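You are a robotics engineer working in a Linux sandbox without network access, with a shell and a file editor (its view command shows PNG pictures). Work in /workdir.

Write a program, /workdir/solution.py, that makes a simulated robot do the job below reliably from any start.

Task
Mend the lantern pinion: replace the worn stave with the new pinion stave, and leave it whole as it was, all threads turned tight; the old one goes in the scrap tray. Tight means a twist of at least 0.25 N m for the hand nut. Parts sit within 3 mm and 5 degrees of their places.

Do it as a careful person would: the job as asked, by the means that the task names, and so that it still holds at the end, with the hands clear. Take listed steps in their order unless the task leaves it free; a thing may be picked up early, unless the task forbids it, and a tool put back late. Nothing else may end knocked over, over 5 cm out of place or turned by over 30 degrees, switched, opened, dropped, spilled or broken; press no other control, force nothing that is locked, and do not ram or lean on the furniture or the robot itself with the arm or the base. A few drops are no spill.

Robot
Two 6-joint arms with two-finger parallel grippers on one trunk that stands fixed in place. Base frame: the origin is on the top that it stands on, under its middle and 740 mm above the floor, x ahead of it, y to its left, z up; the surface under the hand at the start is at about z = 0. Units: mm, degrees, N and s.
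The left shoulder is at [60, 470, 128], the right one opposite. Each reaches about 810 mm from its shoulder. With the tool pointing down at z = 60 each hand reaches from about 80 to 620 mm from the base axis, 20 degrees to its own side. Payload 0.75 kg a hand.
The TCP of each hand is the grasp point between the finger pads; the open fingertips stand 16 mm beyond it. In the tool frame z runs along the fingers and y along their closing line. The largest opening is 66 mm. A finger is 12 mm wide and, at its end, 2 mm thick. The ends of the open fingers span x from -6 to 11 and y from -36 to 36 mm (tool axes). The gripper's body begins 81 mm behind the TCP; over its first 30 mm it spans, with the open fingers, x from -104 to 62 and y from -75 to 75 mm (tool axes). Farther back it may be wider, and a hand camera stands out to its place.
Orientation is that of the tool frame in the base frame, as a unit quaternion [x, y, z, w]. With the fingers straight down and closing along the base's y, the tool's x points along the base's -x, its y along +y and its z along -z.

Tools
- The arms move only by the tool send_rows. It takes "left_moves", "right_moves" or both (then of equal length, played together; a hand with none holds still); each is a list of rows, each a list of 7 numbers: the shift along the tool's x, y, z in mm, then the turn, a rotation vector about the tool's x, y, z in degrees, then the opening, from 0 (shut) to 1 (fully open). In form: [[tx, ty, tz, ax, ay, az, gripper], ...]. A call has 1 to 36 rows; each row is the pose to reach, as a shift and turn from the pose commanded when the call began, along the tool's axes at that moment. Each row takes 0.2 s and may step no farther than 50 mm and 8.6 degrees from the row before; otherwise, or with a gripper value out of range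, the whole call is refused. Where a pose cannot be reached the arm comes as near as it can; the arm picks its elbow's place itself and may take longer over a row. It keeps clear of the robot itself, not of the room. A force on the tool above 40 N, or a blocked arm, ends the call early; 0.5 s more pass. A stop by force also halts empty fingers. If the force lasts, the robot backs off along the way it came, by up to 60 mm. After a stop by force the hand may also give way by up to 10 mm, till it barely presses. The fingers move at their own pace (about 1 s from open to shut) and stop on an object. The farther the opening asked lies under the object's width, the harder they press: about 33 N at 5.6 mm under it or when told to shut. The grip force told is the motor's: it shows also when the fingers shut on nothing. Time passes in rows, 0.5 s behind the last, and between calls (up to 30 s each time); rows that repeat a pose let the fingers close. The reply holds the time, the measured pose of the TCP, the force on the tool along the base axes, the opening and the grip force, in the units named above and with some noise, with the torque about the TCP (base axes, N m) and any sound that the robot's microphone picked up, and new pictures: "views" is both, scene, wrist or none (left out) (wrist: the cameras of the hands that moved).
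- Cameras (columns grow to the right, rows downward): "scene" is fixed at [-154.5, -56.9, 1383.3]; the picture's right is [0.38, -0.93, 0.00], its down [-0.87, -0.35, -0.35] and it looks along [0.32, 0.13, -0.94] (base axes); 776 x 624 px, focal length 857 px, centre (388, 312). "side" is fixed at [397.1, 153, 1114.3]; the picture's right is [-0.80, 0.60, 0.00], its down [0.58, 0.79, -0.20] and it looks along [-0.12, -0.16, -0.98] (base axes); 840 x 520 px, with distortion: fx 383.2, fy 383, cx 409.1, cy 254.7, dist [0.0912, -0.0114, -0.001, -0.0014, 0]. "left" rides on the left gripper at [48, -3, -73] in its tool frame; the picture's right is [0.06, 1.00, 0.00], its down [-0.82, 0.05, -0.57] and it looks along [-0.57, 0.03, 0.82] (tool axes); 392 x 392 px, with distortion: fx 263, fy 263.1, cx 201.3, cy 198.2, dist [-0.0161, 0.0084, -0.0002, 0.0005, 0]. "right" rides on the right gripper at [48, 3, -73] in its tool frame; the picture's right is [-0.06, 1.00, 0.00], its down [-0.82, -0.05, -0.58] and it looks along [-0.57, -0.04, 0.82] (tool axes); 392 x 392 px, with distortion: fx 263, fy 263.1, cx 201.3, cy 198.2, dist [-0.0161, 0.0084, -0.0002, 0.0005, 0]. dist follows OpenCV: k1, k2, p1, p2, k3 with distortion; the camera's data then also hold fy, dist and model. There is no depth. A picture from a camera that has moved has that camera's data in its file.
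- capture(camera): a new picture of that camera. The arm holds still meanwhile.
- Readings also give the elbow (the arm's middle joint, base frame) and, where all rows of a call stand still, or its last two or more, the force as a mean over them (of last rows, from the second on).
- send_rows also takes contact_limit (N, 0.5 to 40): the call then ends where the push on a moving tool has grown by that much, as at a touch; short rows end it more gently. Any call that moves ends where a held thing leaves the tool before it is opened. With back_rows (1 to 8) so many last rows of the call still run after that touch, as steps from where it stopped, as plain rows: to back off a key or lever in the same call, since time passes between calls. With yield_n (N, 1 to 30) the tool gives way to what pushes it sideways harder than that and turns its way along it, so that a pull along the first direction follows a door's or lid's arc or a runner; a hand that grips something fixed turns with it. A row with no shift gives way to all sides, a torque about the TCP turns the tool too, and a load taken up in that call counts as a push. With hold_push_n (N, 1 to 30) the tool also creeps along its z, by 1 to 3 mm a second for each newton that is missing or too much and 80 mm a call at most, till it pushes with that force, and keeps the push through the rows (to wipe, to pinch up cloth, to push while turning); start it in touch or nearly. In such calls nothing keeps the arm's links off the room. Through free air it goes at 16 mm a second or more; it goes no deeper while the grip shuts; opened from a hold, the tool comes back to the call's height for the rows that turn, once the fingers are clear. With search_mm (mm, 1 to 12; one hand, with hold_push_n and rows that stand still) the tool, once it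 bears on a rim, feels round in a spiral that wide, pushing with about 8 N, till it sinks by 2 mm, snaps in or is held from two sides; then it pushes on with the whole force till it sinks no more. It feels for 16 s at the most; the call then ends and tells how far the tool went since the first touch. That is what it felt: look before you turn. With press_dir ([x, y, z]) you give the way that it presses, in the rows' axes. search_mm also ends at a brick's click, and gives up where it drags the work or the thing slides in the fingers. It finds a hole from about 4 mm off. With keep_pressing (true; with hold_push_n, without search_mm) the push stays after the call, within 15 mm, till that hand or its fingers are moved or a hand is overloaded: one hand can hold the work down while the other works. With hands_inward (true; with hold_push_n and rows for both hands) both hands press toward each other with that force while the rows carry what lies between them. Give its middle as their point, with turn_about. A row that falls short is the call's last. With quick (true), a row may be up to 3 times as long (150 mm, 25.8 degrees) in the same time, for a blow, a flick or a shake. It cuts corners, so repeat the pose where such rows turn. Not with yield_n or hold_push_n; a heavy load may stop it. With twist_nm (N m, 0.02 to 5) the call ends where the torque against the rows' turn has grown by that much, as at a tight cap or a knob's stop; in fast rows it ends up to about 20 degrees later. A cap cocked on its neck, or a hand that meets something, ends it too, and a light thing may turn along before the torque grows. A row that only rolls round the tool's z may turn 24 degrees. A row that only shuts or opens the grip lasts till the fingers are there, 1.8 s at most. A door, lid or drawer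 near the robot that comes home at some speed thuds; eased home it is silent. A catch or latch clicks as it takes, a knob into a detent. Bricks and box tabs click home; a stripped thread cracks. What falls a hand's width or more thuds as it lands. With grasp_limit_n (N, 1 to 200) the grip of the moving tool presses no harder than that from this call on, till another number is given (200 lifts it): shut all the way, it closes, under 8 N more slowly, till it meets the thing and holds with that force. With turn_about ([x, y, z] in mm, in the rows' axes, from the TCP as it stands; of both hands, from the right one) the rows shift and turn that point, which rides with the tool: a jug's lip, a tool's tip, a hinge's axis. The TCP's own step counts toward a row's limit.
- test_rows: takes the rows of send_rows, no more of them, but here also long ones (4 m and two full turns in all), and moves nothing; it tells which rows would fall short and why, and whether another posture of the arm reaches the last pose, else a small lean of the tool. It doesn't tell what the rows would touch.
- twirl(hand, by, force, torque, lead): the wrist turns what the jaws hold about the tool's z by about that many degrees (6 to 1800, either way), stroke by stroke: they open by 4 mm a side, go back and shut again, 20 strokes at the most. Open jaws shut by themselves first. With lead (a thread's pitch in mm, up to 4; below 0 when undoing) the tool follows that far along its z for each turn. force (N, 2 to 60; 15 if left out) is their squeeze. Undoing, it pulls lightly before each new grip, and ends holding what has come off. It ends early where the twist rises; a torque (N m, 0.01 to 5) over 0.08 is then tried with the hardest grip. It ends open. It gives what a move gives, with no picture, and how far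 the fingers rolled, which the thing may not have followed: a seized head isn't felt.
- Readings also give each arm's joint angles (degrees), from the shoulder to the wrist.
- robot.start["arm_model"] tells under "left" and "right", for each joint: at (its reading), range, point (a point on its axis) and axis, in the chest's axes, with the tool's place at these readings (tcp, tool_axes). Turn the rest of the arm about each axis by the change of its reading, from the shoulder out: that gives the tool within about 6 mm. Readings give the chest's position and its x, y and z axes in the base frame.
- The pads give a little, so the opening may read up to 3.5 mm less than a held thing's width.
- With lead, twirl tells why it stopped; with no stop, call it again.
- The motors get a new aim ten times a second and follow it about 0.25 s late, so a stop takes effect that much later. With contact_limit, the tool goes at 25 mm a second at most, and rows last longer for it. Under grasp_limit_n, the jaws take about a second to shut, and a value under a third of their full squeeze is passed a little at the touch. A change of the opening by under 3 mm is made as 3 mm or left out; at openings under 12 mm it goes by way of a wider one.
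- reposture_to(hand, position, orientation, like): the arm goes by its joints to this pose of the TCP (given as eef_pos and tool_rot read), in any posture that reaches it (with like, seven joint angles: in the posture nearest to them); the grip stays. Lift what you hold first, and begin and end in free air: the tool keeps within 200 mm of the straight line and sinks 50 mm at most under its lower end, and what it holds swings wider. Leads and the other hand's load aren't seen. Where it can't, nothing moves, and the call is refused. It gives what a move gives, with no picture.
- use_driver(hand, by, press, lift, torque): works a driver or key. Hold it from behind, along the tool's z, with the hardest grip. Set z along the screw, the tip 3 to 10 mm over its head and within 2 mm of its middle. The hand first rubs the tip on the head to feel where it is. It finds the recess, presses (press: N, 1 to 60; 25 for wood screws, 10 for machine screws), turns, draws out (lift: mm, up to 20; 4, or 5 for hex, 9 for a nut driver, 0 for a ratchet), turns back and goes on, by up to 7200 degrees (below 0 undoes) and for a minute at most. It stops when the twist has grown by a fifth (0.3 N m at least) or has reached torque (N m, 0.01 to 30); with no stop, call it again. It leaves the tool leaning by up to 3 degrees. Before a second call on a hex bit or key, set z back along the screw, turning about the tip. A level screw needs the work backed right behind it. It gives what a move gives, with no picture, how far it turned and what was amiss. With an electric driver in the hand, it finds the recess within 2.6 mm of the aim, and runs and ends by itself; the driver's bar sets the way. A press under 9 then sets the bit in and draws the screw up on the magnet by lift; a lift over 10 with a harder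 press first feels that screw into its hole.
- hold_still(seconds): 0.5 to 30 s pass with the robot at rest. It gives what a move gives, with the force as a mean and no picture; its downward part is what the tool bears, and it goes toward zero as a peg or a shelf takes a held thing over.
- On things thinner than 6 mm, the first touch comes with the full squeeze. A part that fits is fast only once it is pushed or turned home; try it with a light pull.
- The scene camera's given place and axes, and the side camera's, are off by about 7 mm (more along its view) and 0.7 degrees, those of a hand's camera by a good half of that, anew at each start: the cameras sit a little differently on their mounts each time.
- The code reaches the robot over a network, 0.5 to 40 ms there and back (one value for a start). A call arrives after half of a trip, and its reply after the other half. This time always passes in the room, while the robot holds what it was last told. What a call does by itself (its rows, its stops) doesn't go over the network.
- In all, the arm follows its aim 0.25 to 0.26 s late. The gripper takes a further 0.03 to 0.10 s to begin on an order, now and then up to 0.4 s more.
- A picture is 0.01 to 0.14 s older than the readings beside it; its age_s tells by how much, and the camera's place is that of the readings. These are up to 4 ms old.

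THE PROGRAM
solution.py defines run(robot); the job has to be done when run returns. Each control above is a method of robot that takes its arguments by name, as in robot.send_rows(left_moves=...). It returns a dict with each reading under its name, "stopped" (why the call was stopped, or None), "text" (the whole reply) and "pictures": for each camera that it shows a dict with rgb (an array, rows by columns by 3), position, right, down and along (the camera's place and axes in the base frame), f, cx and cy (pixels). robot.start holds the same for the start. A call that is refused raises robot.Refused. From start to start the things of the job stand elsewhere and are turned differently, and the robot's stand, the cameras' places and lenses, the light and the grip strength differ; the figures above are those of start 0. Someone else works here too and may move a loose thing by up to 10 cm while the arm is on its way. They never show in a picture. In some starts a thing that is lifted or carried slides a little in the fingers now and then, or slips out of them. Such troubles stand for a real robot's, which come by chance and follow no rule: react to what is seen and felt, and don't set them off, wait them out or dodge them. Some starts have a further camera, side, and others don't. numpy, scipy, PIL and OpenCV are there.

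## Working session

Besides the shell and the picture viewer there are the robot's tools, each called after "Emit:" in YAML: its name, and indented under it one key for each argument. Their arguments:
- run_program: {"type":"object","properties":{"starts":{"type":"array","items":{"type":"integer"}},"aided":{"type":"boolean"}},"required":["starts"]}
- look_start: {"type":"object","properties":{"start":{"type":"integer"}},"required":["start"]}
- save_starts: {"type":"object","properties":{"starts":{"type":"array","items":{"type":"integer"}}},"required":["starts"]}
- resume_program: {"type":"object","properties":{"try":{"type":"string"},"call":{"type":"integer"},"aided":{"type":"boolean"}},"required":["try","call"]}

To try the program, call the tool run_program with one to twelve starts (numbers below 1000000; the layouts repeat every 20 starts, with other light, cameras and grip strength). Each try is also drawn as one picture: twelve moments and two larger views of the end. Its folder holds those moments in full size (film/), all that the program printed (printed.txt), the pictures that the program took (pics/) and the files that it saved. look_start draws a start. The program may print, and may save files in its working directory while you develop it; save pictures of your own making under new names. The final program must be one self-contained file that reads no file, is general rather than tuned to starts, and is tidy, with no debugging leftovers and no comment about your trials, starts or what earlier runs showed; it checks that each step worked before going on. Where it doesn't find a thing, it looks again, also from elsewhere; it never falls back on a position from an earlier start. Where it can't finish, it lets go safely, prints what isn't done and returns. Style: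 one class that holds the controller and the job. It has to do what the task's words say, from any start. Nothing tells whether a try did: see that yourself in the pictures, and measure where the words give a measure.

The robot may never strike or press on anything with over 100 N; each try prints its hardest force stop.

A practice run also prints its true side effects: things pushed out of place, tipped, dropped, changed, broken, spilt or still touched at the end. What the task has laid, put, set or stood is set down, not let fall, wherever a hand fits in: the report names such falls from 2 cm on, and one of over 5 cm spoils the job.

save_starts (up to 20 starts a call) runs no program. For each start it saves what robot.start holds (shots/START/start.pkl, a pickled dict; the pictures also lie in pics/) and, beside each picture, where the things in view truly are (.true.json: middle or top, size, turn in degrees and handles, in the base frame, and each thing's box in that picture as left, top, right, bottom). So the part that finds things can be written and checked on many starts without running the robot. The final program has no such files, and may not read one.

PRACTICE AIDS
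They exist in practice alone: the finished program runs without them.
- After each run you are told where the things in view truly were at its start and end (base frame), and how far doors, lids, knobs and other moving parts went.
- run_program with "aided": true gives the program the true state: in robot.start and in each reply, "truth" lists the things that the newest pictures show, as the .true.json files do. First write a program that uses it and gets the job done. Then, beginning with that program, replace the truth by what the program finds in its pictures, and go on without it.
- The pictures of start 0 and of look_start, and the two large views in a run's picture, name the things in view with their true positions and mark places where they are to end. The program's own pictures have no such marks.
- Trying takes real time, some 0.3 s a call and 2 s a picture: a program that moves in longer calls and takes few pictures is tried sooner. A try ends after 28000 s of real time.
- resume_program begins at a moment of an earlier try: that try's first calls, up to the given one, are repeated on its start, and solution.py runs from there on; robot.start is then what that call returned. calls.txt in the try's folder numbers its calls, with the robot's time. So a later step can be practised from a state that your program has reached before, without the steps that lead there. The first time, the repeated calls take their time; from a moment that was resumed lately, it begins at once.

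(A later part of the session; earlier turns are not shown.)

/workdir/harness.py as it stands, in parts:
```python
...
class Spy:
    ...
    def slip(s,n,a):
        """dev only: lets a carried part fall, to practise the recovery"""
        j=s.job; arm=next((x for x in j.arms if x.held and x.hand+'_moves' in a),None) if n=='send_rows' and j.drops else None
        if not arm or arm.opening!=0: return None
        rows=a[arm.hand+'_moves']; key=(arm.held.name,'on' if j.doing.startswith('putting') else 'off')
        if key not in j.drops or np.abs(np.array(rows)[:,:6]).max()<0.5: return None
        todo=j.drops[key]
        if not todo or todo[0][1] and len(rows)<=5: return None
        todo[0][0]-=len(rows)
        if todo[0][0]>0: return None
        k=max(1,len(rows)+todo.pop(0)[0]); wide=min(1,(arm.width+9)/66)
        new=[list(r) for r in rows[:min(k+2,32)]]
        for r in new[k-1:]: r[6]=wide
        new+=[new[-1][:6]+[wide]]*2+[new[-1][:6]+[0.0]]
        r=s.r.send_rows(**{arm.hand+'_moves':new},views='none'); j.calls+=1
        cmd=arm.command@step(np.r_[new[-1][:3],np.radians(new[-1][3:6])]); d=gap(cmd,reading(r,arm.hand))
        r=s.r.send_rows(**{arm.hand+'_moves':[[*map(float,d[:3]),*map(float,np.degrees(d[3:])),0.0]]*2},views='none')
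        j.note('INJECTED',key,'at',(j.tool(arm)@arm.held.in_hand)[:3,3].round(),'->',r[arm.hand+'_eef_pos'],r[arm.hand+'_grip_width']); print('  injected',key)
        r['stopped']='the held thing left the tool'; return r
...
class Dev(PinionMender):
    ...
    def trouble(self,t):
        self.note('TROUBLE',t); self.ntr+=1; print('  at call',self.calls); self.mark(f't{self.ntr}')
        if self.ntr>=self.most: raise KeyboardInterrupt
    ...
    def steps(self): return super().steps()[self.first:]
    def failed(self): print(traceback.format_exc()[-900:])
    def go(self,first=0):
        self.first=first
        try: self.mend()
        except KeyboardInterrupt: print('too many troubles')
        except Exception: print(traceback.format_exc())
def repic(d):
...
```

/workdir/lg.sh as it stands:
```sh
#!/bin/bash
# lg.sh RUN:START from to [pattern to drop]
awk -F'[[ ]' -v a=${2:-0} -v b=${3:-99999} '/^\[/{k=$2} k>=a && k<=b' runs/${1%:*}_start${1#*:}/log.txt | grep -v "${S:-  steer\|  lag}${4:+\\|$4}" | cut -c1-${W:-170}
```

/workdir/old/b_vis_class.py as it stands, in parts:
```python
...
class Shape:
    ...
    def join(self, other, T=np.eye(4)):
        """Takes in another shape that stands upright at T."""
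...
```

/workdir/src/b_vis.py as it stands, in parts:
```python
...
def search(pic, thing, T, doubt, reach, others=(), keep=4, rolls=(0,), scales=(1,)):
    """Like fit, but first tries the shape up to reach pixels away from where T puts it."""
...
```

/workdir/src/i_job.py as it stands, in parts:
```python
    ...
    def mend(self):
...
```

Emit:
run_program:
  starts: [100,101,102,103,110,113,114,116]
  aided: true

```text
start 100: the program ran to its end; ended at 383 s after 129 calls; force stops 0; side effects: pinion cap is still touched; picture: runs/029_start100/film.png
truly, at the start (base frame, mm): pinion stave middle [300.0, -245.0, 55.0], turned -90.0 degrees; pinion stave middle [290.0, -81.0, 104.0], turned -90.0 degrees; pinion stave middle [326.0, -61.0, 104.0], turned -90.0 degrees; pinion stave middle [326.0, -20.0, 104.0], turned -90.0 degrees; pinion stave middle [290.0, 1.0, 104.0], turned -90.0 degrees; pinion stave middle [254.0, -20.0, 104.0], turned -90.0 degrees; top disc middle [290.0, -40.0, 151.0], turned -90.0 degrees; thick washer middle [290.0, -40.0, 172.0], turned -90.0 degrees; hand nut middle [290.0, -40.0, 185.0], turned -90.0 degrees; thread cap middle [290.0, -40.0, 206.0], turned -90.0 degrees; worn stave middle [254.0, -61.0, 104.0], turned -90.0 degrees; scrap tray top [260.0, 230.0, 16.0], turned -90.0 degrees; pinion stand middle [290.0, -40.0, 109.0], turned -90.0 degrees; pinion repair board middle [345.0, -40.0, 12.0], turned -90.0 degrees; scrap tray middle [260.0, 230.0, 28.0], turned -90.0 degrees
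truly, at the end (base frame, mm): pinion stave middle [300.0, -245.0, 55.0], turned -90.0 degrees; pinion stave middle [290.0, -81.0, 104.0], turned -90.0 degrees; pinion stave middle [325.0, -61.0, 104.0], turned -90.0 degrees; pinion stave middle [325.0, -20.0, 104.0], turned -90.0 degrees; pinion stave middle [290.0, 1.0, 104.0], turned -90.0 degrees; pinion stave middle [254.0, -20.0, 104.0], turned -90.0 degrees; top disc middle [290.0, -40.0, 151.0], turned -90.0 degrees; thick washer middle [290.0, -40.0, 172.0], turned -90.0 degrees; hand nut middle [290.0, -40.0, 185.0], turned -90.0 degrees; thread cap middle [323.0, -389.0, 52.0], turned -38.0 degrees; worn stave middle [254.0, -61.0, 104.0], turned -90.0 degrees; scrap tray top [260.0, 230.0, 16.0], turned -90.0 degrees; pinion repair board middle [345.0, -40.0, 12.0], turned -90.0 degrees; pinion stand middle [290.0, -40.0, 109.0], turned -90.0 degrees; scrap tray middle [260.0, 230.0, 28.0], turned -90.0 degrees
 finding the worn stave; scrapping the worn stave; putting in the new stave; putting in the top disc; putting in the washer; putting in the hand nut; tightening the hand nut; putting on the thread cap.
Traceback (most recent call last):
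  File "/tmp/built_79637116.py", line 1938, in retire
    self.lay_down(arm)
    ~~~~~~~~~~~~~^^^^^
  File "/tmp/built_79637116.py", line 1478, in lay_down
    spot = self.free_spot(arm, part, part.in_hand, self.kept if part.kind != "disc" else ())
  File "/tmp/built_79637116.py", line 1396, in free_spot
    return self.choose(arm, options, hand_points(part.opening), (9, 25, HOVER + 10), enough=12.0) @ in_hand
           ~~~~~~~~~~~^^^^^^^^^^^^^^^^^^^^^^^^^^^^^^^^^^^^^^^^^^^^^^^^^^^^^^^^^^^^^^^^^^^^^^^^^^^
  File "/tmp/built_79637116.py", line 1353, in choose
    raise Trouble(f"the {arm.hand} hand finds no room")
RuntimeError: the right hand finds no room

The right hand isn't clear yet, as the right hand finds no room.
Traceback (most recent call last):
  File "/tmp/built_79637116.py", line 1938, in retire
    self.lay_down(arm)
    ~~~~~~~~~~~~~^^^^^
  File "/tmp/built_79637116.py", line 1478, in lay_down
    spot = self.free_spot(arm, part, part.in_hand, self.kept if part.kind != "disc" else ())
  File "/tmp/built_79637116.py", line 1396, in free_spot
    return self.choose(arm, options, hand_points(part.opening), (9, 25, HOVER + 10), enough=12.0) @ in_hand
           ~~~~~~~~~~~^^^^^^^^^^^^^^^^^^^^^^^^^^^^^^^^^^^^^^^^^^^^^^^^^^^^^^^^^^^^^^^^^^^^^^^^^^^
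  File "/tmp/built_79637116.py", line 1353, in choose
    raise Trouble(f"the {arm.hand} hand finds no room")
RuntimeError: the right hand finds no room

The right hand isn't clear yet, as the right hand finds no room.
Traceback (most recent call last):
  File "/tmp/built_79637116.py", line 1938, in retire
    self.lay_down(arm)
    ~~~~~~~~~~~~~^^^^^
  File "/tmp/built_79637116.py", line 1478, in lay_down
    spot = self.free_spot(arm, part, part.in_hand, self.kept if part.kind != "disc" else ())
  File "/tmp/built_79637116.py", line 1396, in free_spot
    return self.choose(arm, options, hand_points(part.opening), (9, 25, HOVER + 10), enough=12.0) @ in_hand
           ~~~~~~~~~~~^^^^^^^^^^^^^^^^^^^^^^^^^^^^^^^^^^^^^^^^^^^^^^^^^^^^^^^^^^^^^^^^^^^^^^^^^^^
  File "/tmp/built_79637116.py", line 1353, in choose
    raise Trouble(f"the {arm.hand} hand finds no room")
RuntimeError: the right hand finds no room

The right hand isn't clear yet, as the right hand finds no room.

start 101: the program ran to its end; ended at 834 s after 508 calls; force stops 0; side effects: none; picture: runs/029_start101/film.png
truly, at the start (base frame, mm): pinion stave middle [300.0, -245.0, 55.0], turned -90.0 degrees; pinion stave middle [290.0, -81.0, 104.0], turned -90.0 degrees; pinion stave middle [326.0, -61.0, 104.0], turned -90.0 degrees; pinion stave middle [326.0, -20.0, 104.0], turned -90.0 degrees; pinion stave middle [290.0, 1.0, 104.0], turned -90.0 degrees; pinion stave middle [254.0, -20.0, 104.0], turned -90.0 degrees; top disc middle [290.0, -40.0, 151.0], turned -90.0 degrees; thick washer middle [290.0, -40.0, 172.0], turned -90.0 degrees; hand nut middle [290.0, -40.0, 185.0], turned -90.0 degrees; thread cap middle [290.0, -40.0, 206.0], turned -90.0 degrees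; worn stave middle [254.0, -61.0, 104.0], turned -90.0 degrees; scrap tray top [260.0, 230.0, 16.0], turned -90.0 degrees; pinion stand middle [290.0, -40.0, 109.0], turned -90.0 degrees; pinion repair board middle [345.0, -40.0, 12.0], turned -90.0 degrees; scrap tray middle [260.0, 230.0, 28.0], turned -90.0 degrees
truly, at the end (base frame, mm): pinion stave middle [269.0, -198.0, 21.0], turned 177.0 degrees; pinion stave middle [290.0, -81.0, 104.0], turned -90.0 degrees; pinion stave middle [325.0, -61.0, 104.0], turned -90.0 degrees; pinion stave middle [325.0, -20.0, 104.0], turned -90.0 degrees; pinion stave middle [290.0, 1.0, 104.0], turned -90.0 degrees; pinion stave middle [254.0, -20.0, 104.0], turned -90.0 degrees; top disc middle [445.0, -107.0, 29.0], turned -114.0 degrees; thick washer middle [431.0, -216.0, 16.0], turned 20.0 degrees; hand nut middle [462.0, -241.0, 21.0], turned 148.0 degrees; thread cap middle [222.0, -180.0, 22.0], turned -96.0 degrees; worn stave middle [254.0, 230.0, 25.0], turned 0.0 degrees; scrap tray top [260.0, 230.0, 16.0], turned -90.0 degrees; scrap tray middle [260.0, 230.0, 28.0], turned -90.0 degrees
{('hand nut', 'off'): [[38, False]], ('washer', 'off'): [[11, True]], ('new stave', 'on'): [[10, True]], ('top disc', 'on'): [[26, False]], ('hand nut', 'on'): [[15, False]]}
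  injected ('hand nut', 'off')
Trouble: the hand nut has left the fingers.
  at call 191
  injected ('washer', 'off')
Trouble: the washer has left the fingers.
  at call 241
  injected ('new stave', 'on')
Trouble: the new stave has left the fingers.
  at call 461
Trouble: no hand gets at the new stave.
  at call 506
Trouble: no hand gets at the new stave.
  at call 506
Trouble: no hand gets at the new stave.
  at call 506
Trouble: no hand gets at the new stave.
  at call 506
Trouble: no hand gets at the new stave.
  at call 506
Traceback (most recent call last):
  File "/tmp/built_53121863.py", line 1922, in mend
    self.attempt(*steps[0][1:])
    ~~~~~~~~~~~~^^^^^^^^^^^^^^^
  File "/workdir/harness.py", line 82, in attempt
    return super().attempt(action,*args)
           ~~~~~~~~~~~~~~~^^^^^^^^^^^^^^
  File "/tmp/built_53121863.py", line 1891, in attempt
    return action(*arguments)
  File "/tmp/built_53121863.py", line 1874, in mount
    arm = self.holder(part) or self.fetch(part, sorted(self.arms, key=lambda arm: arm is not self.nearest(part.T[:3, 3])), plan)
                               ~~~~~~~~~~^^^^^^^^^^^^^^^^^^^^^^^^^^^^^^^^^^^^^^^^^^^^^^^^^^^^^^^^^^^^^^^^^^^^^^^^^^^^^^^^^^^^^^^
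  File "/tmp/built_53121863.py", line 1772, in fetch
    raise Trouble(f"no hand gets at the {part.name}")
RuntimeError: no hand gets at the new stave

Stopped, as no hand gets at the new stave. Not done: putting in the new stave; putting in the top disc; putting in the washer; putting in the hand nut; tightening the hand nut; putting on the thread cap.

start 102: the program ran to its end; ended at 1115 s after 629 calls; force stops 0; side effects: none; picture: runs/029_start102/film.png
truly, at the start (base frame, mm): pinion stave middle [300.0, -245.0, 55.0], turned -90.0 degrees; pinion stave middle [290.0, -81.0, 104.0], turned -90.0 degrees; pinion stave middle [326.0, -61.0, 104.0], turned -90.0 degrees; pinion stave middle [326.0, -20.0, 104.0], turned -90.0 degrees; pinion stave middle [290.0, 1.0, 104.0], turned -90.0 degrees; pinion stave middle [254.0, -20.0, 104.0], turned -90.0 degrees; top disc middle [290.0, -40.0, 151.0], turned -90.0 degrees; thick washer middle [290.0, -40.0, 172.0], turned -90.0 degrees; hand nut middle [290.0, -40.0, 185.0], turned -90.0 degrees; thread cap middle [290.0, -40.0, 206.0], turned -90.0 degrees; worn stave middle [254.0, -61.0, 104.0], turned -90.0 degrees; scrap tray top [260.0, 230.0, 16.0], turned -90.0 degrees; pinion stand middle [290.0, -40.0, 109.0], turned -90.0 degrees; scrap tray middle [260.0, 230.0, 28.0], turned -90.0 degrees; pinion repair board middle [345.0, -40.0, 12.0], turned -90.0 degrees
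truly, at the end (base frame, mm): pinion stave middle [300.0, -245.0, 55.0], turned -90.0 degrees; pinion stave middle [290.0, -81.0, 104.0], turned -90.0 degrees; pinion stave middle [325.0, -61.0, 104.0], turned -90.0 degrees; pinion stave middle [325.0, -20.0, 104.0], turned -90.0 degrees; pinion stave middle [290.0, 1.0, 104.0], turned -90.0 degrees; pinion stave middle [254.0, -20.0, 104.0], turned -90.0 degrees; top disc middle [428.0, -78.0, 29.0], turned -110.0 degrees; thick washer middle [475.0, -319.0, 16.0], turned 149.0 degrees; hand nut middle [466.0, -237.0, 21.0], turned 89.0 degrees; thread cap middle [223.0, -179.0, 22.0], turned -97.0 degrees; worn stave middle [254.0, -61.0, 104.0], turned -90.0 degrees; scrap tray top [260.0, 230.0, 16.0], turned -90.0 degrees; scrap tray middle [260.0, 230.0, 28.0], turned -90.0 degrees
{('washer', 'off'): [[16, True]], ('top disc', 'off'): [[41, False]], ('top disc', 'on'): [[2, True]], ('washer', 'on'): [[20, True]], ('thread cap', 'on'): [[49, False]]}
  injected ('washer', 'off')
Trouble: the washer has left the fingers.
  at call 292
  injected ('top disc', 'off')
Trouble: the top disc has left the fingers.
  at call 421
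Trouble: the top disc is nowhere to be seen.
  at call 472
Trouble: the top disc is nowhere to be seen.
  at call 510
No view from there, as the left hand finds no room.
Trouble: the top disc is nowhere to be seen.
  at call 547
No view from there, as the left hand finds no room.
Trouble: the top disc is nowhere to be seen.
  at call 584
No view from there, as the left hand finds no room.
Trouble: the top disc is nowhere to be seen.
  at call 627
Traceback (most recent call last):
  File "/tmp/built_14556430.py", line 1922, in mend
    self.attempt(*steps[0][1:])
    ~~~~~~~~~~~~^^^^^^^^^^^^^^^
  File "/workdir/harness.py", line 82, in attempt
    return super().attempt(action,*args)
           ~~~~~~~~~~~~~~~^^^^^^^^^^^^^^
  File "/tmp/built_14556430.py", line 1890, in attempt
    self.find(self.lost()[0])
    ~~~~~~~~~^^^^^^^^^^^^^^^^
  File "/tmp/built_14556430.py", line 1712, in find
    raise Trouble(f"the {part.name} is nowhere to be seen")
RuntimeError: the top disc is nowhere to be seen

Stopped, as the top disc is nowhere to be seen. Not done: taking off the top disc; finding the worn stave; scrapping the worn stave; putting in the new stave; putting in the top disc; putting in the washer; putting in the hand nut; tightening the hand nut; putting on the thread cap.

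start 103: the program ran to its end; ended at 987 s after 530 calls; force stops 0; side effects: none; picture: runs/029_start103/film.png
truly, at the start (base frame, mm): pinion stave middle [300.0, -245.0, 55.0], turned -90.0 degrees; pinion stave middle [290.0, -81.0, 104.0], turned -90.0 degrees; pinion stave middle [326.0, -61.0, 104.0], turned -90.0 degrees; pinion stave middle [326.0, -20.0, 104.0], turned -90.0 degrees; pinion stave middle [290.0, 1.0, 104.0], turned -90.0 degrees; pinion stave middle [254.0, -20.0, 104.0], turned -90.0 degrees; top disc middle [290.0, -40.0, 151.0], turned -90.0 degrees; thick washer middle [290.0, -40.0, 172.0], turned -90.0 degrees; hand nut middle [290.0, -40.0, 185.0], turned -90.0 degrees; thread cap middle [290.0, -40.0, 206.0], turned -90.0 degrees; worn stave middle [254.0, -61.0, 104.0], turned -90.0 degrees; scrap tray top [260.0, 230.0, 16.0], turned -90.0 degrees; scrap tray middle [260.0, 230.0, 28.0], turned -90.0 degrees
truly, at the end (base frame, mm): pinion stave middle [300.0, -245.0, 55.0], turned -90.0 degrees; pinion stave middle [282.0, -92.0, 109.0], turned -102.0 degrees; pinion stave middle [325.0, -61.0, 104.0], turned -90.0 degrees; pinion stave middle [325.0, -20.0, 104.0], turned -90.0 degrees; pinion stave middle [290.0, 1.0, 104.0], turned -90.0 degrees; pinion stave middle [254.0, -20.0, 104.0], turned -90.0 degrees; top disc middle [268.0, -59.0, 131.0], turned 149.0 degrees; thick washer middle [216.0, -208.0, 16.0], turned -98.0 degrees; hand nut middle [467.0, -248.0, 21.0], turned 147.0 degrees; thread cap middle [243.0, -150.0, 22.0], turned -83.0 degrees; worn stave middle [69.0, -9.0, 9.0], turned -17.0 degrees; scrap tray top [260.0, 230.0, 16.0], turned -90.0 degrees; scrap tray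 middle [260.0, 230.0, 28.0], turned -90.0 degrees
truly, parts that move: yellow gift box front wall turns from 90 (shut) to 0 (open) degrees: -0 at the start, -0 to -0 on the way, -0 at the end
{('top disc', 'off'): [[2, True]], ('worn stave', 'off'): [[11, True]], ('washer', 'on'): [[37, False]], ('hand nut', 'on'): [[23, True]], ('thread cap', 'off'): [[14, True]]}
  injected ('thread cap', 'off')
Trouble: the thread cap has left the fingers.
  at call 46
  injected ('top disc', 'off')
Trouble: the top disc has left the fingers.
  at call 327
No view from there, as the left hand finds no room.
Trouble: the top disc is nowhere to be seen.
  at call 375
No view from there, as the left hand finds no room.
Trouble: the top disc is nowhere to be seen.
  at call 415
No view from there, as the left hand finds no room.
Trouble: the top disc is nowhere to be seen.
  at call 452
No view from there, as the left hand finds no room.
Trouble: the top disc is nowhere to be seen.
  at call 489
No view from there, as the left hand finds no room.
Trouble: the top disc is nowhere to be seen.
  at call 528
Traceback (most recent call last):
  File "/tmp/built_69248766.py", line 1922, in mend
    self.attempt(*steps[0][1:])
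    ~~~~~~~~~~~~^^^^^^^^^^^^^^^
  File "/workdir/harness.py", line 82, in attempt
    return super().attempt(action,*args)
           ~~~~~~~~~~~~~~~^^^^^^^^^^^^^^
  File "/tmp/built_69248766.py", line 1890, in attempt
    self.find(self.lost()[0])
    ~~~~~~~~~^^^^^^^^^^^^^^^^
  File "/tmp/built_69248766.py", line 1712, in find
    raise Trouble(f"the {part.name} is nowhere to be seen")
RuntimeError: the top disc is nowhere to be seen

Stopped, as the top disc is nowhere to be seen. Not done: taking off the top disc; finding the worn stave; scrapping the worn stave; putting in the new stave; putting in the top disc; putting in the washer; putting in the hand nut; tightening the hand nut; putting on the thread cap.

start 110: the program ran to its end; ended at 2563 s after 745 calls; force stops 0; side effects: pinion worn on the floor; pinion worn was dropped, not set down; picture: runs/029_start110/film.png
truly, at the start (base frame, mm): pinion stave middle [300.0, -295.0, 55.0], turned -90.0 degrees; pinion stave middle [290.0, -131.0, 104.0], turned -90.0 degrees; pinion stave middle [326.0, -111.0, 104.0], turned -90.0 degrees; pinion stave middle [326.0, -70.0, 104.0], turned -90.0 degrees; pinion stave middle [290.0, -49.0, 104.0], turned -90.0 degrees; pinion stave middle [254.0, -70.0, 104.0], turned -90.0 degrees; top disc middle [290.0, -90.0, 151.0], turned -90.0 degrees; thick washer middle [290.0, -90.0, 172.0], turned -90.0 degrees; hand nut middle [290.0, -90.0, 185.0], turned -90.0 degrees; thread cap middle [290.0, -90.0, 206.0], turned -90.0 degrees; worn stave middle [254.0, -111.0, 104.0], turned -90.0 degrees; scrap tray top [260.0, 180.0, 16.0], turned -90.0 degrees; pinion stand middle [290.0, -90.0, 109.0], turned -90.0 degrees; pinion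 repair board middle [345.0, -90.0, 12.0], turned -90.0 degrees; scrap tray middle [260.0, 180.0, 28.0], turned -90.0 degrees
truly, at the end (base frame, mm): pinion stave middle [300.0, -295.0, 55.0], turned -90.0 degrees; pinion stave middle [290.0, -132.0, 104.0], turned -90.0 degrees; pinion stave middle [325.0, -111.0, 104.0], turned -90.0 degrees; pinion stave middle [325.0, -70.0, 104.0], turned -90.0 degrees; pinion stave middle [289.0, -50.0, 104.0], turned -90.0 degrees; pinion stave middle [254.0, -70.0, 104.0], turned -90.0 degrees; top disc middle [446.0, -177.0, 29.0], turned -120.0 degrees; thick washer middle [216.0, -228.0, 16.0], turned -99.0 degrees; hand nut middle [287.0, -256.0, 21.0], turned -131.0 degrees; thread cap middle [458.0, -285.0, 22.0], turned -124.0 degrees; worn stave middle [68.0, -31.0, -731.0], turned -76.0 degrees; scrap tray top [260.0, 180.0, 16.0], turned -90.0 degrees; scrap tray middle [260.0, 180.0, 28.0], turned -90.0 degrees
tave', 'on'): [[16, False]], ('washer', 'on'): [[16, True]]}
  injected ('thread cap', 'off')
Trouble: the thread cap has left the fingers.
  at call 50
Trouble: the hand nut has left the fingers.
  at call 181
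  injected ('hand nut', 'off')
Trouble: the hand nut has left the fingers.
  at call 258
  injected ('worn stave', 'off')
Trouble: the worn stave has left the fingers.
  at call 459
No view from there, as the left hand finds no room.
No view from there, as the left hand finds no room.
No view from there, as the left hand finds no room.
No view from there, as the right hand finds no room.
Trouble: the worn stave is nowhere to be seen.
  at call 523
No view from there, as the right hand finds no free way.
No view from there, as the left hand finds no room.
No view from there, as the left hand finds no room.
No view from there, as the right hand finds no room.
Trouble: the worn stave is nowhere to be seen.
  at call 577
No view from there, as the left hand finds no room.
No view from there, as the left hand finds no room.
No view from there, as the right hand finds no room.
Trouble: the worn stave is nowhere to be seen.
  at call 632
No view from there, as the left hand finds no room.
No view from there, as the left hand finds no room.
No view from there, as the right hand finds no room.
Trouble: the worn stave is nowhere to be seen.
  at call 688
No view from there, as the right hand finds no free way.
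No view from there, as the left hand finds no room.
No view from there, as the left hand finds no room.
No view from there, as the left hand finds no room.
No view from there, as the right hand finds no room.
Trouble: the worn stave is nowhere to be seen.
  at call 743
Traceback (most recent call last):
  File "/tmp/built_53146699.py", line 1922, in mend
    self.attempt(*steps[0][1:])
    ~~~~~~~~~~~~^^^^^^^^^^^^^^^
  File "/workdir/harness.py", line 82, in attempt
    return super().attempt(action,*args)
           ~~~~~~~~~~~~~~~^^^^^^^^^^^^^^
  File "/tmp/built_53146699.py", line 1890, in attempt
    self.find(self.lost()[0])
    ~~~~~~~~~^^^^^^^^^^^^^^^^
  File "/tmp/built_53146699.py", line 1712, in find
    raise Trouble(f"the {part.name} is nowhere to be seen")
RuntimeError: the worn stave is nowhere to be seen

Stopped, as the worn stave is nowhere to be seen. Not done: scrapping the worn stave; putting in the new stave; putting in the top disc; putting in the washer; putting in the hand nut; tightening the hand nut; putting on the thread cap.

start 113: the program ran to its end; ended at 1178 s after 318 calls; force stops 0; side effects: none; picture: runs/029_start113/film.png
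truly, at the start (base frame, mm): pinion stave middle [300.0, -145.0, 55.0], turned -90.0 degrees; pinion stave middle [290.0, 19.0, 104.0], turned -90.0 degrees; pinion stave middle [326.0, 39.0, 104.0], turned -90.0 degrees; pinion stave middle [326.0, 80.0, 104.0], turned -90.0 degrees; pinion stave middle [290.0, 101.0, 104.0], turned -90.0 degrees; pinion stave middle [254.0, 80.0, 104.0], turned -90.0 degrees; top disc middle [290.0, 60.0, 151.0], turned -90.0 degrees; thick washer middle [290.0, 60.0, 172.0], turned -90.0 degrees; hand nut middle [290.0, 60.0, 185.0], turned -90.0 degrees; thread cap middle [290.0, 60.0, 206.0], turned -90.0 degrees; worn stave middle [254.0, 39.0, 104.0], turned -90.0 degrees; scrap tray top [260.0, 330.0, 16.0], turned -90.0 degrees; scrap tray middle [260.0, 330.0, 28.0], turned -90.0 degrees; pinion stand middle [290.0, 60.0, 109.0], turned -90.0 degrees; pinion repair board middle [345.0, 60.0, 12.0], turned -90.0 degrees
truly, at the end (base frame, mm): pinion stave middle [300.0, -145.0, 55.0], turned -90.0 degrees; pinion stave middle [290.0, 19.0, 104.0], turned -90.0 degrees; pinion stave middle [326.0, 39.0, 104.0], turned -90.0 degrees; pinion stave middle [326.0, 80.0, 104.0], turned -90.0 degrees; pinion stave middle [290.0, 101.0, 104.0], turned -90.0 degrees; pinion stave middle [255.0, 80.0, 104.0], turned -90.0 degrees; top disc middle [290.0, 60.0, 151.0], turned -90.0 degrees; thick washer middle [290.0, 60.0, 172.0], turned -90.0 degrees; hand nut middle [290.0, 60.0, 185.0], turned -90.0 degrees; thread cap middle [266.0, 169.0, 24.0], turned 37.0 degrees; worn stave middle [255.0, 39.0, 104.0], turned -90.0 degrees; scrap tray top [260.0, 330.0, 16.0], turned -90.0 degrees; scrap tray middle [260.0, 330.0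, 28.0], turned -90.0 degrees; pinion leaflet middle [635.0, 332.0, 133.0], turned -90.0 degrees
{('top disc', 'off'): [[16, True]], ('worn stave', 'off'): [[7, True]], ('washer', 'on'): [[24, True]], ('hand nut', 'on'): [[31, False]], ('thread cap', 'off'): [[5, True]]}
  injected ('thread cap', 'off')
Trouble: the thread cap has left the fingers.
  at call 49
No view from there, as the right hand finds no free way.
No view from there, as the right hand finds no room.
Trouble: the thread cap is nowhere to be seen.
  at call 107
No view from there, as the right hand finds no room.
Trouble: the thread cap is nowhere to be seen.
  at call 160
No view from there, as the right hand finds no free way.
No view from there, as the right hand finds no room.
Trouble: the thread cap is nowhere to be seen.
  at call 208
No view from there, as the right hand finds no room.
Trouble: the thread cap is nowhere to be seen.
  at call 265
No view from there, as the right hand finds no room.
Trouble: the thread cap is nowhere to be seen.
  at call 316
Traceback (most recent call last):
  File "/tmp/built_91487802.py", line 1922, in mend
    self.attempt(*steps[0][1:])
    ~~~~~~~~~~~~^^^^^^^^^^^^^^^
  File "/workdir/harness.py", line 82, in attempt
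    return super().attempt(action,*args)
           ~~~~~~~~~~~~~~~^^^^^^^^^^^^^^
  File "/tmp/built_91487802.py", line 1890, in attempt
    self.find(self.lost()[0])
    ~~~~~~~~~^^^^^^^^^^^^^^^^
  File "/tmp/built_91487802.py", line 1712, in find
    raise Trouble(f"the {part.name} is nowhere to be seen")
RuntimeError: the thread cap is nowhere to be seen

Stopped, as the thread cap is nowhere to be seen. Not done: taking off the thread cap; taking off the hand nut; taking off the washer; taking off the top disc; finding the worn stave; scrapping the worn stave; putting in the new stave; putting in the top disc; putting in the washer; putting in the hand nut; tightening the hand nut; putting on the thread cap.

start 114: the program ran to its end; ended at 460 s after 251 calls; force stops 0; side effects: none; picture: runs/029_start114/film.png
truly, at the start (base frame, mm): pinion stave middle [300.0, -295.0, 55.0], turned -90.0 degrees; pinion stave middle [290.0, -131.0, 104.0], turned -90.0 degrees; pinion stave middle [326.0, -110.0, 104.0], turned -90.0 degrees; pinion stave middle [326.0, -69.0, 104.0], turned -90.0 degrees; pinion stave middle [290.0, -49.0, 104.0], turned -90.0 degrees; pinion stave middle [255.0, -69.0, 104.0], turned -90.0 degrees; top disc middle [290.0, -90.0, 151.0], turned -90.0 degrees; thick washer middle [290.0, -90.0, 172.0], turned -90.0 degrees; hand nut middle [290.0, -90.0, 185.0], turned -90.0 degrees; thread cap middle [290.0, -90.0, 206.0], turned -90.0 degrees; worn stave middle [255.0, -110.0, 104.0], turned -90.0 degrees; scrap tray top [260.0, 180.0, 16.0], turned -90.0 degrees; pinion stand middle [290.0, -90.0, 109.0], turned -90.0 degrees; pinion repair board middle [345.0, -90.0, 12.0], turned -90.0 degrees
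truly, at the end (base frame, mm): pinion stave middle [300.0, -295.0, 55.0], turned -90.0 degrees; pinion stave middle [290.0, -131.0, 104.0], turned -90.0 degrees; pinion stave middle [326.0, -110.0, 104.0], turned -90.0 degrees; pinion stave middle [326.0, -69.0, 104.0], turned -90.0 degrees; pinion stave middle [290.0, -49.0, 104.0], turned -90.0 degrees; pinion stave middle [255.0, -69.0, 104.0], turned -90.0 degrees; top disc middle [290.0, -90.0, 151.0], turned -90.0 degrees; thick washer middle [290.0, -90.0, 172.0], turned -90.0 degrees; hand nut middle [151.0, -354.0, 9.0], turned -37.0 degrees; thread cap middle [454.0, -288.0, 22.0], turned -133.0 degrees; worn stave middle [255.0, -110.0, 104.0], turned -90.0 degrees; scrap tray top [260.0, 180.0, 16.0], turned -90.0 degrees; scrap tray middle [260.0, 180.0, 28.0], turned -90.0 degrees
{('worn stave', 'off'): [[42, True]], ('new stave', 'on'): [[3, True]], ('hand nut', 'on'): [[23, True]], ('thread cap', 'on'): [[14, True]], ('hand nut', 'off'): [[9, True]]}
  injected ('hand nut', 'off')
Trouble: the hand nut has left the fingers.
  at call 208
No view from there, as the left hand finds no room.
No view from there, as the left hand finds no room.
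Trouble: no hand gets at the hand nut.
  at call 249
Trouble: no hand gets at the hand nut.
  at call 249
Trouble: no hand gets at the hand nut.
  at call 249
Trouble: no hand gets at the hand nut.
  at call 249
Trouble: no hand gets at the hand nut.
  at call 249
end
    self.attempt(*steps[0][1:])
    ~~~~~~~~~~~~^^^^^^^^^^^^^^^
  File "/workdir/harness.py", line 82, in attempt
    return super().attempt(action,*args)
           ~~~~~~~~~~~~~~~^^^^^^^^^^^^^^
  File "/tmp/built_13518213.py", line 1891, in attempt
    return action(*arguments)
  File "/tmp/built_13518213.py", line 1797, in remove
    self.set_out(part)
    ~~~~~~~~~~~~^^^^^^
  File "/tmp/built_13518213.py", line 1788, in set_out
    self.fetch(part, (self.main, self.other(self.main)),
    ~~~~~~~~~~^^^^^^^^^^^^^^^^^^^^^^^^^^^^^^^^^^^^^^^^^^
               lambda arm: self.plan_grip(arm, part, part.T, LEANS, max(self.rise(part), HOVER)))
               ^^^^^^^^^^^^^^^^^^^^^^^^^^^^^^^^^^^^^^^^^^^^^^^^^^^^^^^^^^^^^^^^^^^^^^^^^^^^^^^^^^
  File "/tmp/built_13518213.py", line 1772, in fetch
    raise Trouble(f"no hand gets at the {part.name}")
RuntimeError: no hand gets at the hand nut

Stopped, as no hand gets at the hand nut. Not done: taking off the hand nut; taking off the washer; taking off the top disc; finding the worn stave; scrapping the worn stave; putting in the new stave; putting in the top disc; putting in the washer; putting in the hand nut; tightening the hand nut; putting on the thread cap.

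start 116: the program ran to its end; ended at 1329 s after 481 calls; force stops 0; side effects: none; picture: runs/029_start116/film.png
truly, at the start (base frame, mm): pinion stave middle [300.0, -245.0, 55.0], turned -90.0 degrees; pinion stave middle [290.0, -81.0, 104.0], turned -90.0 degrees; pinion stave middle [326.0, -60.0, 104.0], turned -90.0 degrees; pinion stave middle [326.0, -19.0, 104.0], turned -90.0 degrees; pinion stave middle [290.0, 1.0, 104.0], turned -90.0 degrees; pinion stave middle [255.0, -19.0, 104.0], turned -90.0 degrees; top disc middle [290.0, -40.0, 151.0], turned -90.0 degrees; thick washer middle [290.0, -40.0, 172.0], turned -90.0 degrees; hand nut middle [290.0, -40.0, 185.0], turned -90.0 degrees; thread cap middle [290.0, -40.0, 206.0], turned -90.0 degrees; worn stave middle [255.0, -60.0, 104.0], turned -90.0 degrees; scrap tray top [260.0, 230.0, 16.0], turned -90.0 degrees; pinion stand middle [290.0, -40.0, 109.0], turned -90.0 degrees; pinion repair board middle [345.0, -40.0, 12.0], turned -90.0 degrees; scrap tray middle [260.0, 230.0, 28.0], turned -90.0 degrees
truly, at the end (base frame, mm): pinion stave middle [300.0, -245.0, 55.0], turned -90.0 degrees; pinion stave middle [290.0, -81.0, 104.0], turned -90.0 degrees; pinion stave middle [325.0, -61.0, 104.0], turned -90.0 degrees; pinion stave middle [325.0, -20.0, 104.0], turned -90.0 degrees; pinion stave middle [290.0, 1.0, 104.0], turned -90.0 degrees; pinion stave middle [254.0, -20.0, 104.0], turned -90.0 degrees; top disc middle [290.0, -40.0, 151.0], turned -90.0 degrees; thick washer middle [290.0, -40.0, 172.0], turned -90.0 degrees; hand nut middle [251.0, -140.0, 29.0], turned -175.0 degrees; thread cap middle [474.0, -230.0, 22.0], turned -115.0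 degrees; worn stave middle [254.0, -61.0, 104.0], turned -90.0 degrees; scrap tray top [260.0, 230.0, 16.0], turned -90.0 degrees; scrap tray middle [260.0, 230.0, 28.0], turned -90.0 degrees
{('top disc', 'on'): [[11, True]], ('washer', 'on'): [[57, False]], ('thread cap', 'off'): [[18, False]], ('hand nut', 'off'): [[12, True]], ('top disc', 'off'): [[20, True]]}
  injected ('thread cap', 'off')
Trouble: the thread cap has left the fingers.
  at call 46
  injected ('hand nut', 'off')
Trouble: the hand nut has left the fingers.
  at call 240
Trouble: the hand nut has left the fingers.
  at call 285
No view from there, as the left hand finds no free way.
No view from there, as the left hand finds no room.
Trouble: the hand nut is nowhere to be seen.
  at call 347
No view from there, as the left hand finds no free way.
No view from there, as the left hand finds no room.
Trouble: the hand nut is nowhere to be seen.
  at call 399
No view from there, as the left hand finds no free way.
No view from there, as the left hand finds no free way.
No view from there, as the left hand finds no free way.
No view from there, as the left hand finds no free way.
No view from there, as the left hand finds no room.
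Trouble: the hand nut is nowhere to be seen.
  at call 438
No view from there, as the left hand finds no free way.
No view from there, as the left hand finds no free way.
No view from there, as the left hand finds no free way.
No view from there, as the left hand finds no free way.
No view from there, as the left hand finds no room.
No view from there, as the left hand finds no room.
No view from there, as the right hand finds no room.
Trouble: the hand nut is nowhere to be seen.
  at call 479
Traceback (most recent call last):
  File "/tmp/built_59411653.py", line 1922, in mend
    self.attempt(*steps[0][1:])
    ~~~~~~~~~~~~^^^^^^^^^^^^^^^
  File "/workdir/harness.py", line 82, in attempt
    return super().attempt(action,*args)
           ~~~~~~~~~~~~~~~^^^^^^^^^^^^^^
  File "/tmp/built_59411653.py", line 1890, in attempt
    self.find(self.lost()[0])
    ~~~~~~~~~^^^^^^^^^^^^^^^^
  File "/tmp/built_59411653.py", line 1712, in find
    raise Trouble(f"the {part.name} is nowhere to be seen")
RuntimeError: the hand nut is nowhere to be seen

Stopped, as the hand nut is nowhere to be seen. Not done: taking off the hand nut; taking off the washer; taking off the top disc; finding the worn stave; scrapping the worn stave; putting in the new stave; putting in the top disc; putting in the washer; putting in the hand nut; tightening the hand nut; putting on the thread cap.
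```

```bash
cd /workdir && cat > drops.py <<'E'
"""lists every fall of a run and where the part truly came to lie"""
import sys,glob,re
for d in sorted(glob.glob(f'/workdir/runs/{sys.argv[1]}_start*')):
    L=open(d+'/log.txt').read().split('\n'); T=[(int(l[1:l.index(']')]),l) for l in open(d+'/truth.txt')]
    for i,l in enumerate(L):
        m=re.match(r'\[(\d+) \d+s\] TROUBLE the (.*) has left',l)
        if not m: continue
        c,name=int(m[1]),m[2]; inj=[x for x in L[max(0,i-3):i] if 'INJECTED' in x]
        tn={'washer':'thick washer','new stave':'pinion stave'}.get(name,name)
        seen=[]
        for k,t in T:
            if k>c:
                seen=[x.strip() for x in t[t.index(']')+1:].split(';') if x.strip().startswith(tn) and (name!='new stave' or '104.0]' not in x)]
                if seen: break
        nxt=next((x for x in L[i+1:] if 'TROUBLE' in x or re.search(r'MARK \d',x)),'')
        print(d.split('start')[1],c,name,'from',re.search(r'at (\[.*?\])',inj[0])[1] if inj else 'natural','->',seen[0][len(tn):] if seen else None,'|',nxt[:70])
E
python3 drops.py 029
```

```text
100 47 thread cap from [293. -37. 220.] ->  [320.0, -390.0, 23.0] -38.0 93 | [121 300s] TROUBLE the right hand finds no room
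101 191 hand nut from [ 461. -237.   37.] ->  [462.0, -240.0, 21.0] 148.0 0 | [207 341s] MARK 4 call 207
101 241 washer from [287. -36. 223.] ->  [431.0, -216.0, 16.0] 20.0 0 | [260 408s] MARK 5 call 260
101 461 new stave from [ 300. -238.   39.] ->  [269.0, -198.0, 21.0] 177.0 90 | [506 826s] TROUBLE no hand gets at the new stave
102 292 washer from [290. -42. 218.] ->  [406.0, -136.0, 16.0] -118.0 0 | [366 501s] MARK 5 call 366
102 421 top disc from [289. -42. 222.] ->  [428.0, -78.0, 29.0] -110.0 180 | [472 662s] TROUBLE the top disc is nowhere to be seen
103 46 thread cap from [293. -43. 219.] ->  [243.0, -150.0, 22.0] -83.0 0 | [61 142s] MARK 3 call 61
103 327 top disc from [292. -45. 220.] ->  [304.0, -51.0, 205.0] -114.0 65 | [375 560s] TROUBLE the top disc is nowhere to be seen
110 50 thread cap from [286. -95. 219.] ->  [458.0, -285.0, 22.0] -124.0 0 | [66 149s] MARK 3 call 66
110 181 hand nut from natural ->  [290.0, -90.0, 195.0] 160.0 0 | [258 409s] TROUBLE the hand nut has left the fingers
110 258 hand nut from [283. -95. 221.] ->  [287.0, -256.0, 21.0] -131.0 0 | [276 441s] MARK 4 call 276
110 459 worn stave from [ 251. -116.   92.] ->  [68.0, -31.0, -731.0] -76.0 90 | [523 986s] TROUBLE the worn stave is nowhere to be seen
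113 49 thread cap from [290.  52. 225.] ->  [266.0, 169.0, 24.0] 37.0 134 | [107 353s] TROUBLE the thread cap is nowhere to be seen
114 208 hand nut from [289. -90. 221.] ->  [151.0, -354.0, 9.0] -37.0 0 | [249 452s] TROUBLE no hand gets at the hand nut
116 46 thread cap from [288. -36. 222.] ->  [263.0, -105.0, 58.0] -77.0 0 | [119 208s] MARK 3 call 119
116 240 hand nut from [287. -37. 222.] ->  [254.0, -124.0, 57.0] 172.0 0 | [285 437s] TROUBLE the hand nut has left the fingers
116 285 hand nut from natural ->  [251.0, -140.0, 29.0] -175.0 90 | [347 648s] TROUBLE the hand nut is nowhere to be seen
```

```bash
cd /workdir && python3 - <<'E'
s=open('harness.py').read()
s=s.replace("def failed(self): print(traceback.format_exc()[-900:])","""def failed(self):
        if not isinstance(sys.exc_info()[1],RuntimeError): print(traceback.format_exc()[-700:])""")
s=s.replace("self.ntr+=1; print('  at call',self.calls); self.mark","self.ntr+=1; self.mark").replace("; print('  injected',key)","")
s=s.replace('''        self.first=first
        try: self.mend()
        except KeyboardInterrupt: print('too many troubles')
        except Exception: print(traceback.format_exc())''','''        import io,contextlib
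        self.first=first; out=io.StringIO()
        try:
            with contextlib.redirect_stdout(out): self.mend()
        except KeyboardInterrupt: out.write('too many troubles')
        except Exception: out.write(traceback.format_exc())
        open('out.txt','w').write(out.getvalue())
        L=[l[:110] for l in out.getvalue().split('\\n') if l and not l.startswith('No view')]
        print(' | '.join(l.replace('Trouble: ','') for k,l in enumerate(L) if l not in L[max(0,k-1):k])[-900:])''')
open('harness.py','w').write(s)
E
./lg.sh 029:100 47 129 "look\|route" | head -60; ./lg.sh 029:114 208 250 "look\|route" | tail -22
```

```text
[47 104s] INJECTED ('thread cap', 'off') at [293. -37. 220.] -> [266.0, -97.3, 265.1] 0.0
[47 113s] TROUBLE the thread cap has left the fingers
[47 113s] MARK t1 call 47
[56 121s] chosen right [ 199. -214.  245.] yaw 61 lean 15 cost room ease [ 1.  25.  48.7]
[58 125s] spy thread cap True 17 62 credit [0.11] [ -0.    0.    1.  292.1 -36.3 200.5]
[58 125s] spy thread cap False 31 72 credit [0.24] [   0.    -0.     1.   386.2 -211.8   23.7]
[58 125s] spy thread cap False 29 68 credit [0.3] [ -0.   -0.   -1.  224.1  12.8  67.2]
[58 125s] spy thread cap False 27 65 credit [0.33] [   1.     0.     0.1  278.9 -238.3   34.7]
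[58 125s] chosen left [211.  35. 244.] yaw -70 lean 15 cost room ease [ 7.7 25.  47.5]
[60 138s] spy thread cap True 7 62 credit [0.05] [ -0.    0.    1.  292.6 -36.5 203.2]
[60 138s] spy thread cap False 19 47 credit [0.26] [   0.    -0.     1.   291.4 -249.7   24. ]
[60 138s] spy thread cap False 27 58 credit [0.36] [   0.     0.    -1.   291.9 -265.8   43.9]
[60 138s] spy thread cap False 30 63 credit [0.29] [  -0.     1.    -0.   292.2 -273.8   34.6]
[60 138s] chosen right [ 216. -215.  239.] yaw 58 lean 0 cost room ease [ 0.  25.  34.9]
[62 149s] spy thread cap False 19 47 credit [0.24] [  0.   -0.    1.  249.   17.6  47.1]
[62 149s] spy thread cap False 19 64 credit [0.27] [  -0.     0.    -1.   295.3 -289.6   43.5]
[62 149s] spy thread cap False 41 60 credit [0.46] [  -1.     0.    -0.1  233.5 -115.5   58. ]
[62 149s] chosen right [ 175. -138.  148.] yaw 25 lean 15 cost room ease [ 3.  25.  48.7]
[64 160s] spy thread cap False 27 72 credit [0.19 0.18] [ -0.   -0.    1.  224.5 -93.5  47. ]
[64 160s] spy thread cap False 21 64 credit [0.18 0.14] [ -0.   -0.   -1.  242.1 -91.1  67.1]
[64 160s] spy thread cap False 16 58 credit [0.17 0.14] [   0.2   -1.    -0.1  222.2 -110.5   58. ]
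[64 160s] chosen left [188.  44. 287.] yaw -72 lean 15 cost room ease [ 9.  25.  39.9]
[66 165s] spy thread cap False 23 57 credit [0.26] [  -0.     0.     1.   161.6 -206.5   -0. ]
[66 165s] spy thread cap False 18 56 credit [0.18] [ -0.    0.   -1.  272.1 -15.  169.9]
[66 165s] spy thread cap False 30 61 credit [0.41] [ -1.    0.   -0.  232.1  39.3  58. ]
[66 165s] chosen right [ 359. -199.  239.] yaw 42 lean 0 cost room ease [ 0.  25.  31.6]
[68 174s] spy thread cap True 0 0 credit [0.] [  0.    0.    1.  292.7 -36.6 196. ]
[68 174s] spy thread cap False 30 71 credit [0.26] [   0.    -0.     1.   353.6 -122.    46.9]
[68 174s] spy thread cap False 18 63 credit [0.26] [  -0.     0.    -1.   388.3 -264.    43.5]
[68 174s] spy thread cap False 39 74 credit [0.35] [   1.     0.     0.1  373.8 -211.7   34.7]
[68 174s] chosen left [445.  41. 166.] yaw -100 lean 30 cost room ease [ 4.  25.  35.6]
[70 186s] spy thread cap False 41 62 credit [0.53] [  -0.    -0.     1.   318.  -255.7   24.1]
[70 186s] spy thread cap False 31 71 credit [0.3] [  -0.     0.    -1.   401.8 -200.6   32.8]
[70 186s] spy thread cap False 38 60 credit [0.38] [   0.2    1.     0.   298.1 -234.6   23. ]
[70 186s] chosen left [ 211. -140.  166.] yaw -50 lean 30 cost room ease [11.  16.1 27.6]
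[72 205s] spy thread cap False 29 61 credit [0.3  0.21] [  -0.    -0.     1.   296.7 -277.2   23.4]
[72 205s] spy thread cap False 18 61 credit [0.26 0.18] [  -0.     0.    -1.   293.5 -232.1   43.8]
[72 205s] spy thread cap False 31 72 credit [0.28 0.31] [  -0.7    0.7    0.   299.3 -279.8   34.5]
[72 205s] chosen left [215. 145. 239.] yaw -63 lean 0 cost room ease [ 0.  25.  35.1]
[74 211s] spy thread cap True 9 62 credit [0.06] [  0.    0.    1.  292.9 -36.4 206.3]
[74 211s] spy thread cap False 25 46 credit [0.27] [  0.    0.    1.  248.1 -90.1  47.1]
[74 211s] spy thread cap False 23 65 credit [0.26] [  0.    0.   -1.  293.8 -20.  196.1]
[74 211s] spy thread cap False 13 26 credit [0.42] [  1.    0.2   0.  238.1 -92.   58. ]
[74 211s] chosen left [188. -27. 187.] yaw -51 lean 15 cost room ease [ 6.3 25.  47.2]
[76 222s] spy thread cap False 17 71 credit [0.13 0.26] [ -0.    0.    1.  224.4 -80.6  47.2]
[76 222s] spy thread cap False 18 63 credit [0.15 0.15] [ -0.   -0.   -1.  251.7 -95.2  67.1]
[76 222s] spy thread cap False 28 73 credit [0.26 0.11] [  1.   -0.    0.  213.6 -98.4  58. ]
[76 222s] chosen right [  86. -126.  227.] yaw 50 lean 30 cost room ease [11.  24.4 50.5]
[78 233s] spy thread cap True 11 60 credit [0.1] [ -0.    0.    1.  292.5 -36.4 206.3]
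[78 233s] spy thread cap False 7 9 credit [0.32] [  0.    0.    1.  338.9  18.6  47.2]
[78 233s] spy thread cap False 23 70 credit [0.28] [   0.     0.    -1.   324.6 -113.1   67.3]
[78 233s] spy thread cap False 30 60 credit [0.35] [ -0.9  -0.4   0.  286.5  -8.  161. ]
[78 233s] chosen left [358. 131. 239.] yaw -48 lean 0 cost room ease [ 0.  25.  28.3]
[80 242s] spy thread cap False 17 33 credit [0.3] [  0.   -0.    1.  627.3  63.2   0.2]
[80 242s] spy thread cap False 15 31 credit [0.29] [  0.    0.   -1.  624.2  64.5  19.8]
[80 242s] spy thread cap False 15 48 credit [0.14] [ -0.5  -0.9  -0.  603.1  31.8  11. ]
[80 242s] chosen right [ 440. -111.  168.] yaw 96 lean 30 cost room ease [ 4. 25. 48.]
[82 254s] spy thread cap True 0 0 credit [0.] [  0.    0.    1.  292.7 -36.6 196. ]
[82 254s] spy thread cap False 6 6 credit [0.37] [ -0.   -0.    1.  345.6  65.3  11.3]
[82 254s] spy thread cap False 17 58 credit [0.2] [ -0.    0.   -1.  640.1  78.3  20.1]
[245 437s] spy hand nut False 49 149 credit [0.18 0.45] [ -0.    0.   -1.  351.6 -29.1  65.1]
[245 437s] spy hand nut False 59 111 credit [0.34 0.1 ] [ -0.8  -0.6   0.1 321.3  -7.1  63.6]
[245 437s] chosen right [ 174. -437.  241.] yaw 14 lean 0 cost room ease [ 0.  25.  24.2]
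[247 444s] spy hand nut False 90 110 credit [0.79] [  -0.     0.     1.   151.5 -354.6    0.2]
[247 444s] spy hand nut False 97 144 credit [0.61] [   0.1    0.2   -1.   151.4 -353.8   17.7]
[247 444s] spy hand nut False 53 152 credit [0.2] [   1.    -0.1   -0.   435.4 -297.1   28.6]
[247 444s] chosen right [ 140. -364.  177.] yaw 52 lean -15 cost room ease [ 6.7 25.  29.5]
[249 452s] spy hand nut False 95 97 credit [0.91 0.76] [  -0.1   -0.     1.   152.3 -353.5   -0.3]
[249 452s] spy hand nut False 109 140 credit [0.72 0.63] [   0.     0.    -1.   151.2 -354.    18.4]
[249 452s] spy hand nut False 49 152 credit [0.2  0.18] [  -0.     1.     0.   148.6 -372.7   16.6]
[249 452s] found hand nut False [   0.     0.     1.   151.7 -353.8   -0.3]
      true [151.0, -354.0, 9.0] yaw -37.0 tilt 0
[249 452s] TROUBLE no hand gets at the hand nut
[249 452s] MARK t2 call 249
[249 452s] TROUBLE no hand gets at the hand nut
[249 452s] MARK t3 call 249
[249 452s] TROUBLE no hand gets at the hand nut
[249 452s] MARK t4 call 249
[249 452s] TROUBLE no hand gets at the hand nut
[249 452s] MARK t5 call 249
[249 452s] TROUBLE no hand gets at the hand nut
[249 452s] MARK t6 call 249
```

```bash
cd /workdir && ./lg.sh 029:116 240 300 "route" | head -70
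```

```text
[240 380s] INJECTED ('hand nut', 'off') at [287. -37. 222.] -> [241.4, -143.2, 169.1] 0.0
[240 389s] TROUBLE the hand nut has left the fingers
[240 389s] MARK t2 call 240
[251 398s] chosen right [ 190. -215.  244.] yaw 62 lean 0 cost room ease [ 0. 25. 34.]
[253 401s] look right 488 548 moved [-0.06 -0.01 -0.1 ] strain 0.4
[253 401s] spy hand nut True 30 118 credit [0.17] [  0.    0.    1.  286.2 -35.2 204.4]
[253 401s] spy hand nut False 104 112 credit [0.85] [  -0.    -0.     1.   251.2 -118.6   47.3]
[253 401s] spy hand nut False 86 151 credit [0.33] [   0.     0.1   -1.   252.3 -117.4   65.4]
[253 401s] spy hand nut False 74 98 credit [0.3] [  1.   -0.    0.1 199.9 -84.9  28.4]
[253 401s] chosen right [ 244. -124.  178.] yaw 61 lean -15 cost room ease [ 1.8 25.  26.4]
[255 409s] look right 306 369 moved [-0.24  0.   -0.09] strain 0.6
[255 409s] spy hand nut False 93 99 credit [0.87 0.85] [  -0.    -0.     1.   251.8 -118.4   46.9]
[255 409s] spy hand nut False 94 137 credit [0.64 0.39] [   0.     0.    -1.   251.5 -119.    66. ]
[255 409s] spy hand nut False 73 128 credit [0.4  0.31] [  -0.     1.     0.   234.1 -139.6   28.4]
[255 409s] found hand nut False [   0.     0.     1.   251.5 -118.8   46.9]
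      true [254.0, -124.0, 57.0] yaw 172.0 tilt 0
[255 409s] chosen right [ 251. -120.   68.] yaw 52 lean 22 cost room ease [ 1.5  3.5 18.7]
[257 415s] look right 276 355 moved [-0.12  0.    0.21] strain 0.9
[257 415s] part hand nut 70 104 [53.0, -27.0] [-1.2  0.1  1.5] [ 0.1 -0.1  1.2] [ 250.6 -119.6   48.4]
      true [254.0, -124.0, 57.0] yaw 172.0 tilt 0
[264 420s] look right 204 276 moved [ 0.04 -0.06  0.01] strain 0.8
[264 420s] part hand nut 79 104 [66.5, -8.0] [-0.4 -0.3  0.6] [ 0.  -0.1 -1. ] [ 250.6 -120.1   49. ]
      true [254.0, -124.0, 57.0] yaw 172.0 tilt 0
[285 436s] SAID send_rows {'views': 'none'} stopped in row 1 (right hand): the held thing left the tool; the commanded pose is now the measured one
[285 437s] TROUBLE the hand nut has left the fingers
[285 437s] MARK t3 call 285
[297 446s] chosen right [ 202. -196.  279.] yaw 61 lean 0 cost room ease [ 0.  25.  27.4]
[299 450s] look right 520 588 moved [-0.13  0.08 -0.16] strain 0.6
[299 450s] spy hand nut False 35 88 credit [0.25] [  -0.    -0.     1.   253.2 -129.1   12. ]
[299 450s] spy hand nut False 49 116 credit [0.25] [  -0.     0.    -1.   254.  -127.6   29.9]
[299 450s] spy hand nut False 72 126 credit [0.29] [  1.    0.    0.1 200.7 -73.5  28.5]
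[299 450s] chosen left [190.  59. 201.] yaw -72 lean 30 cost room ease [ 2.  25.  35.3]
```

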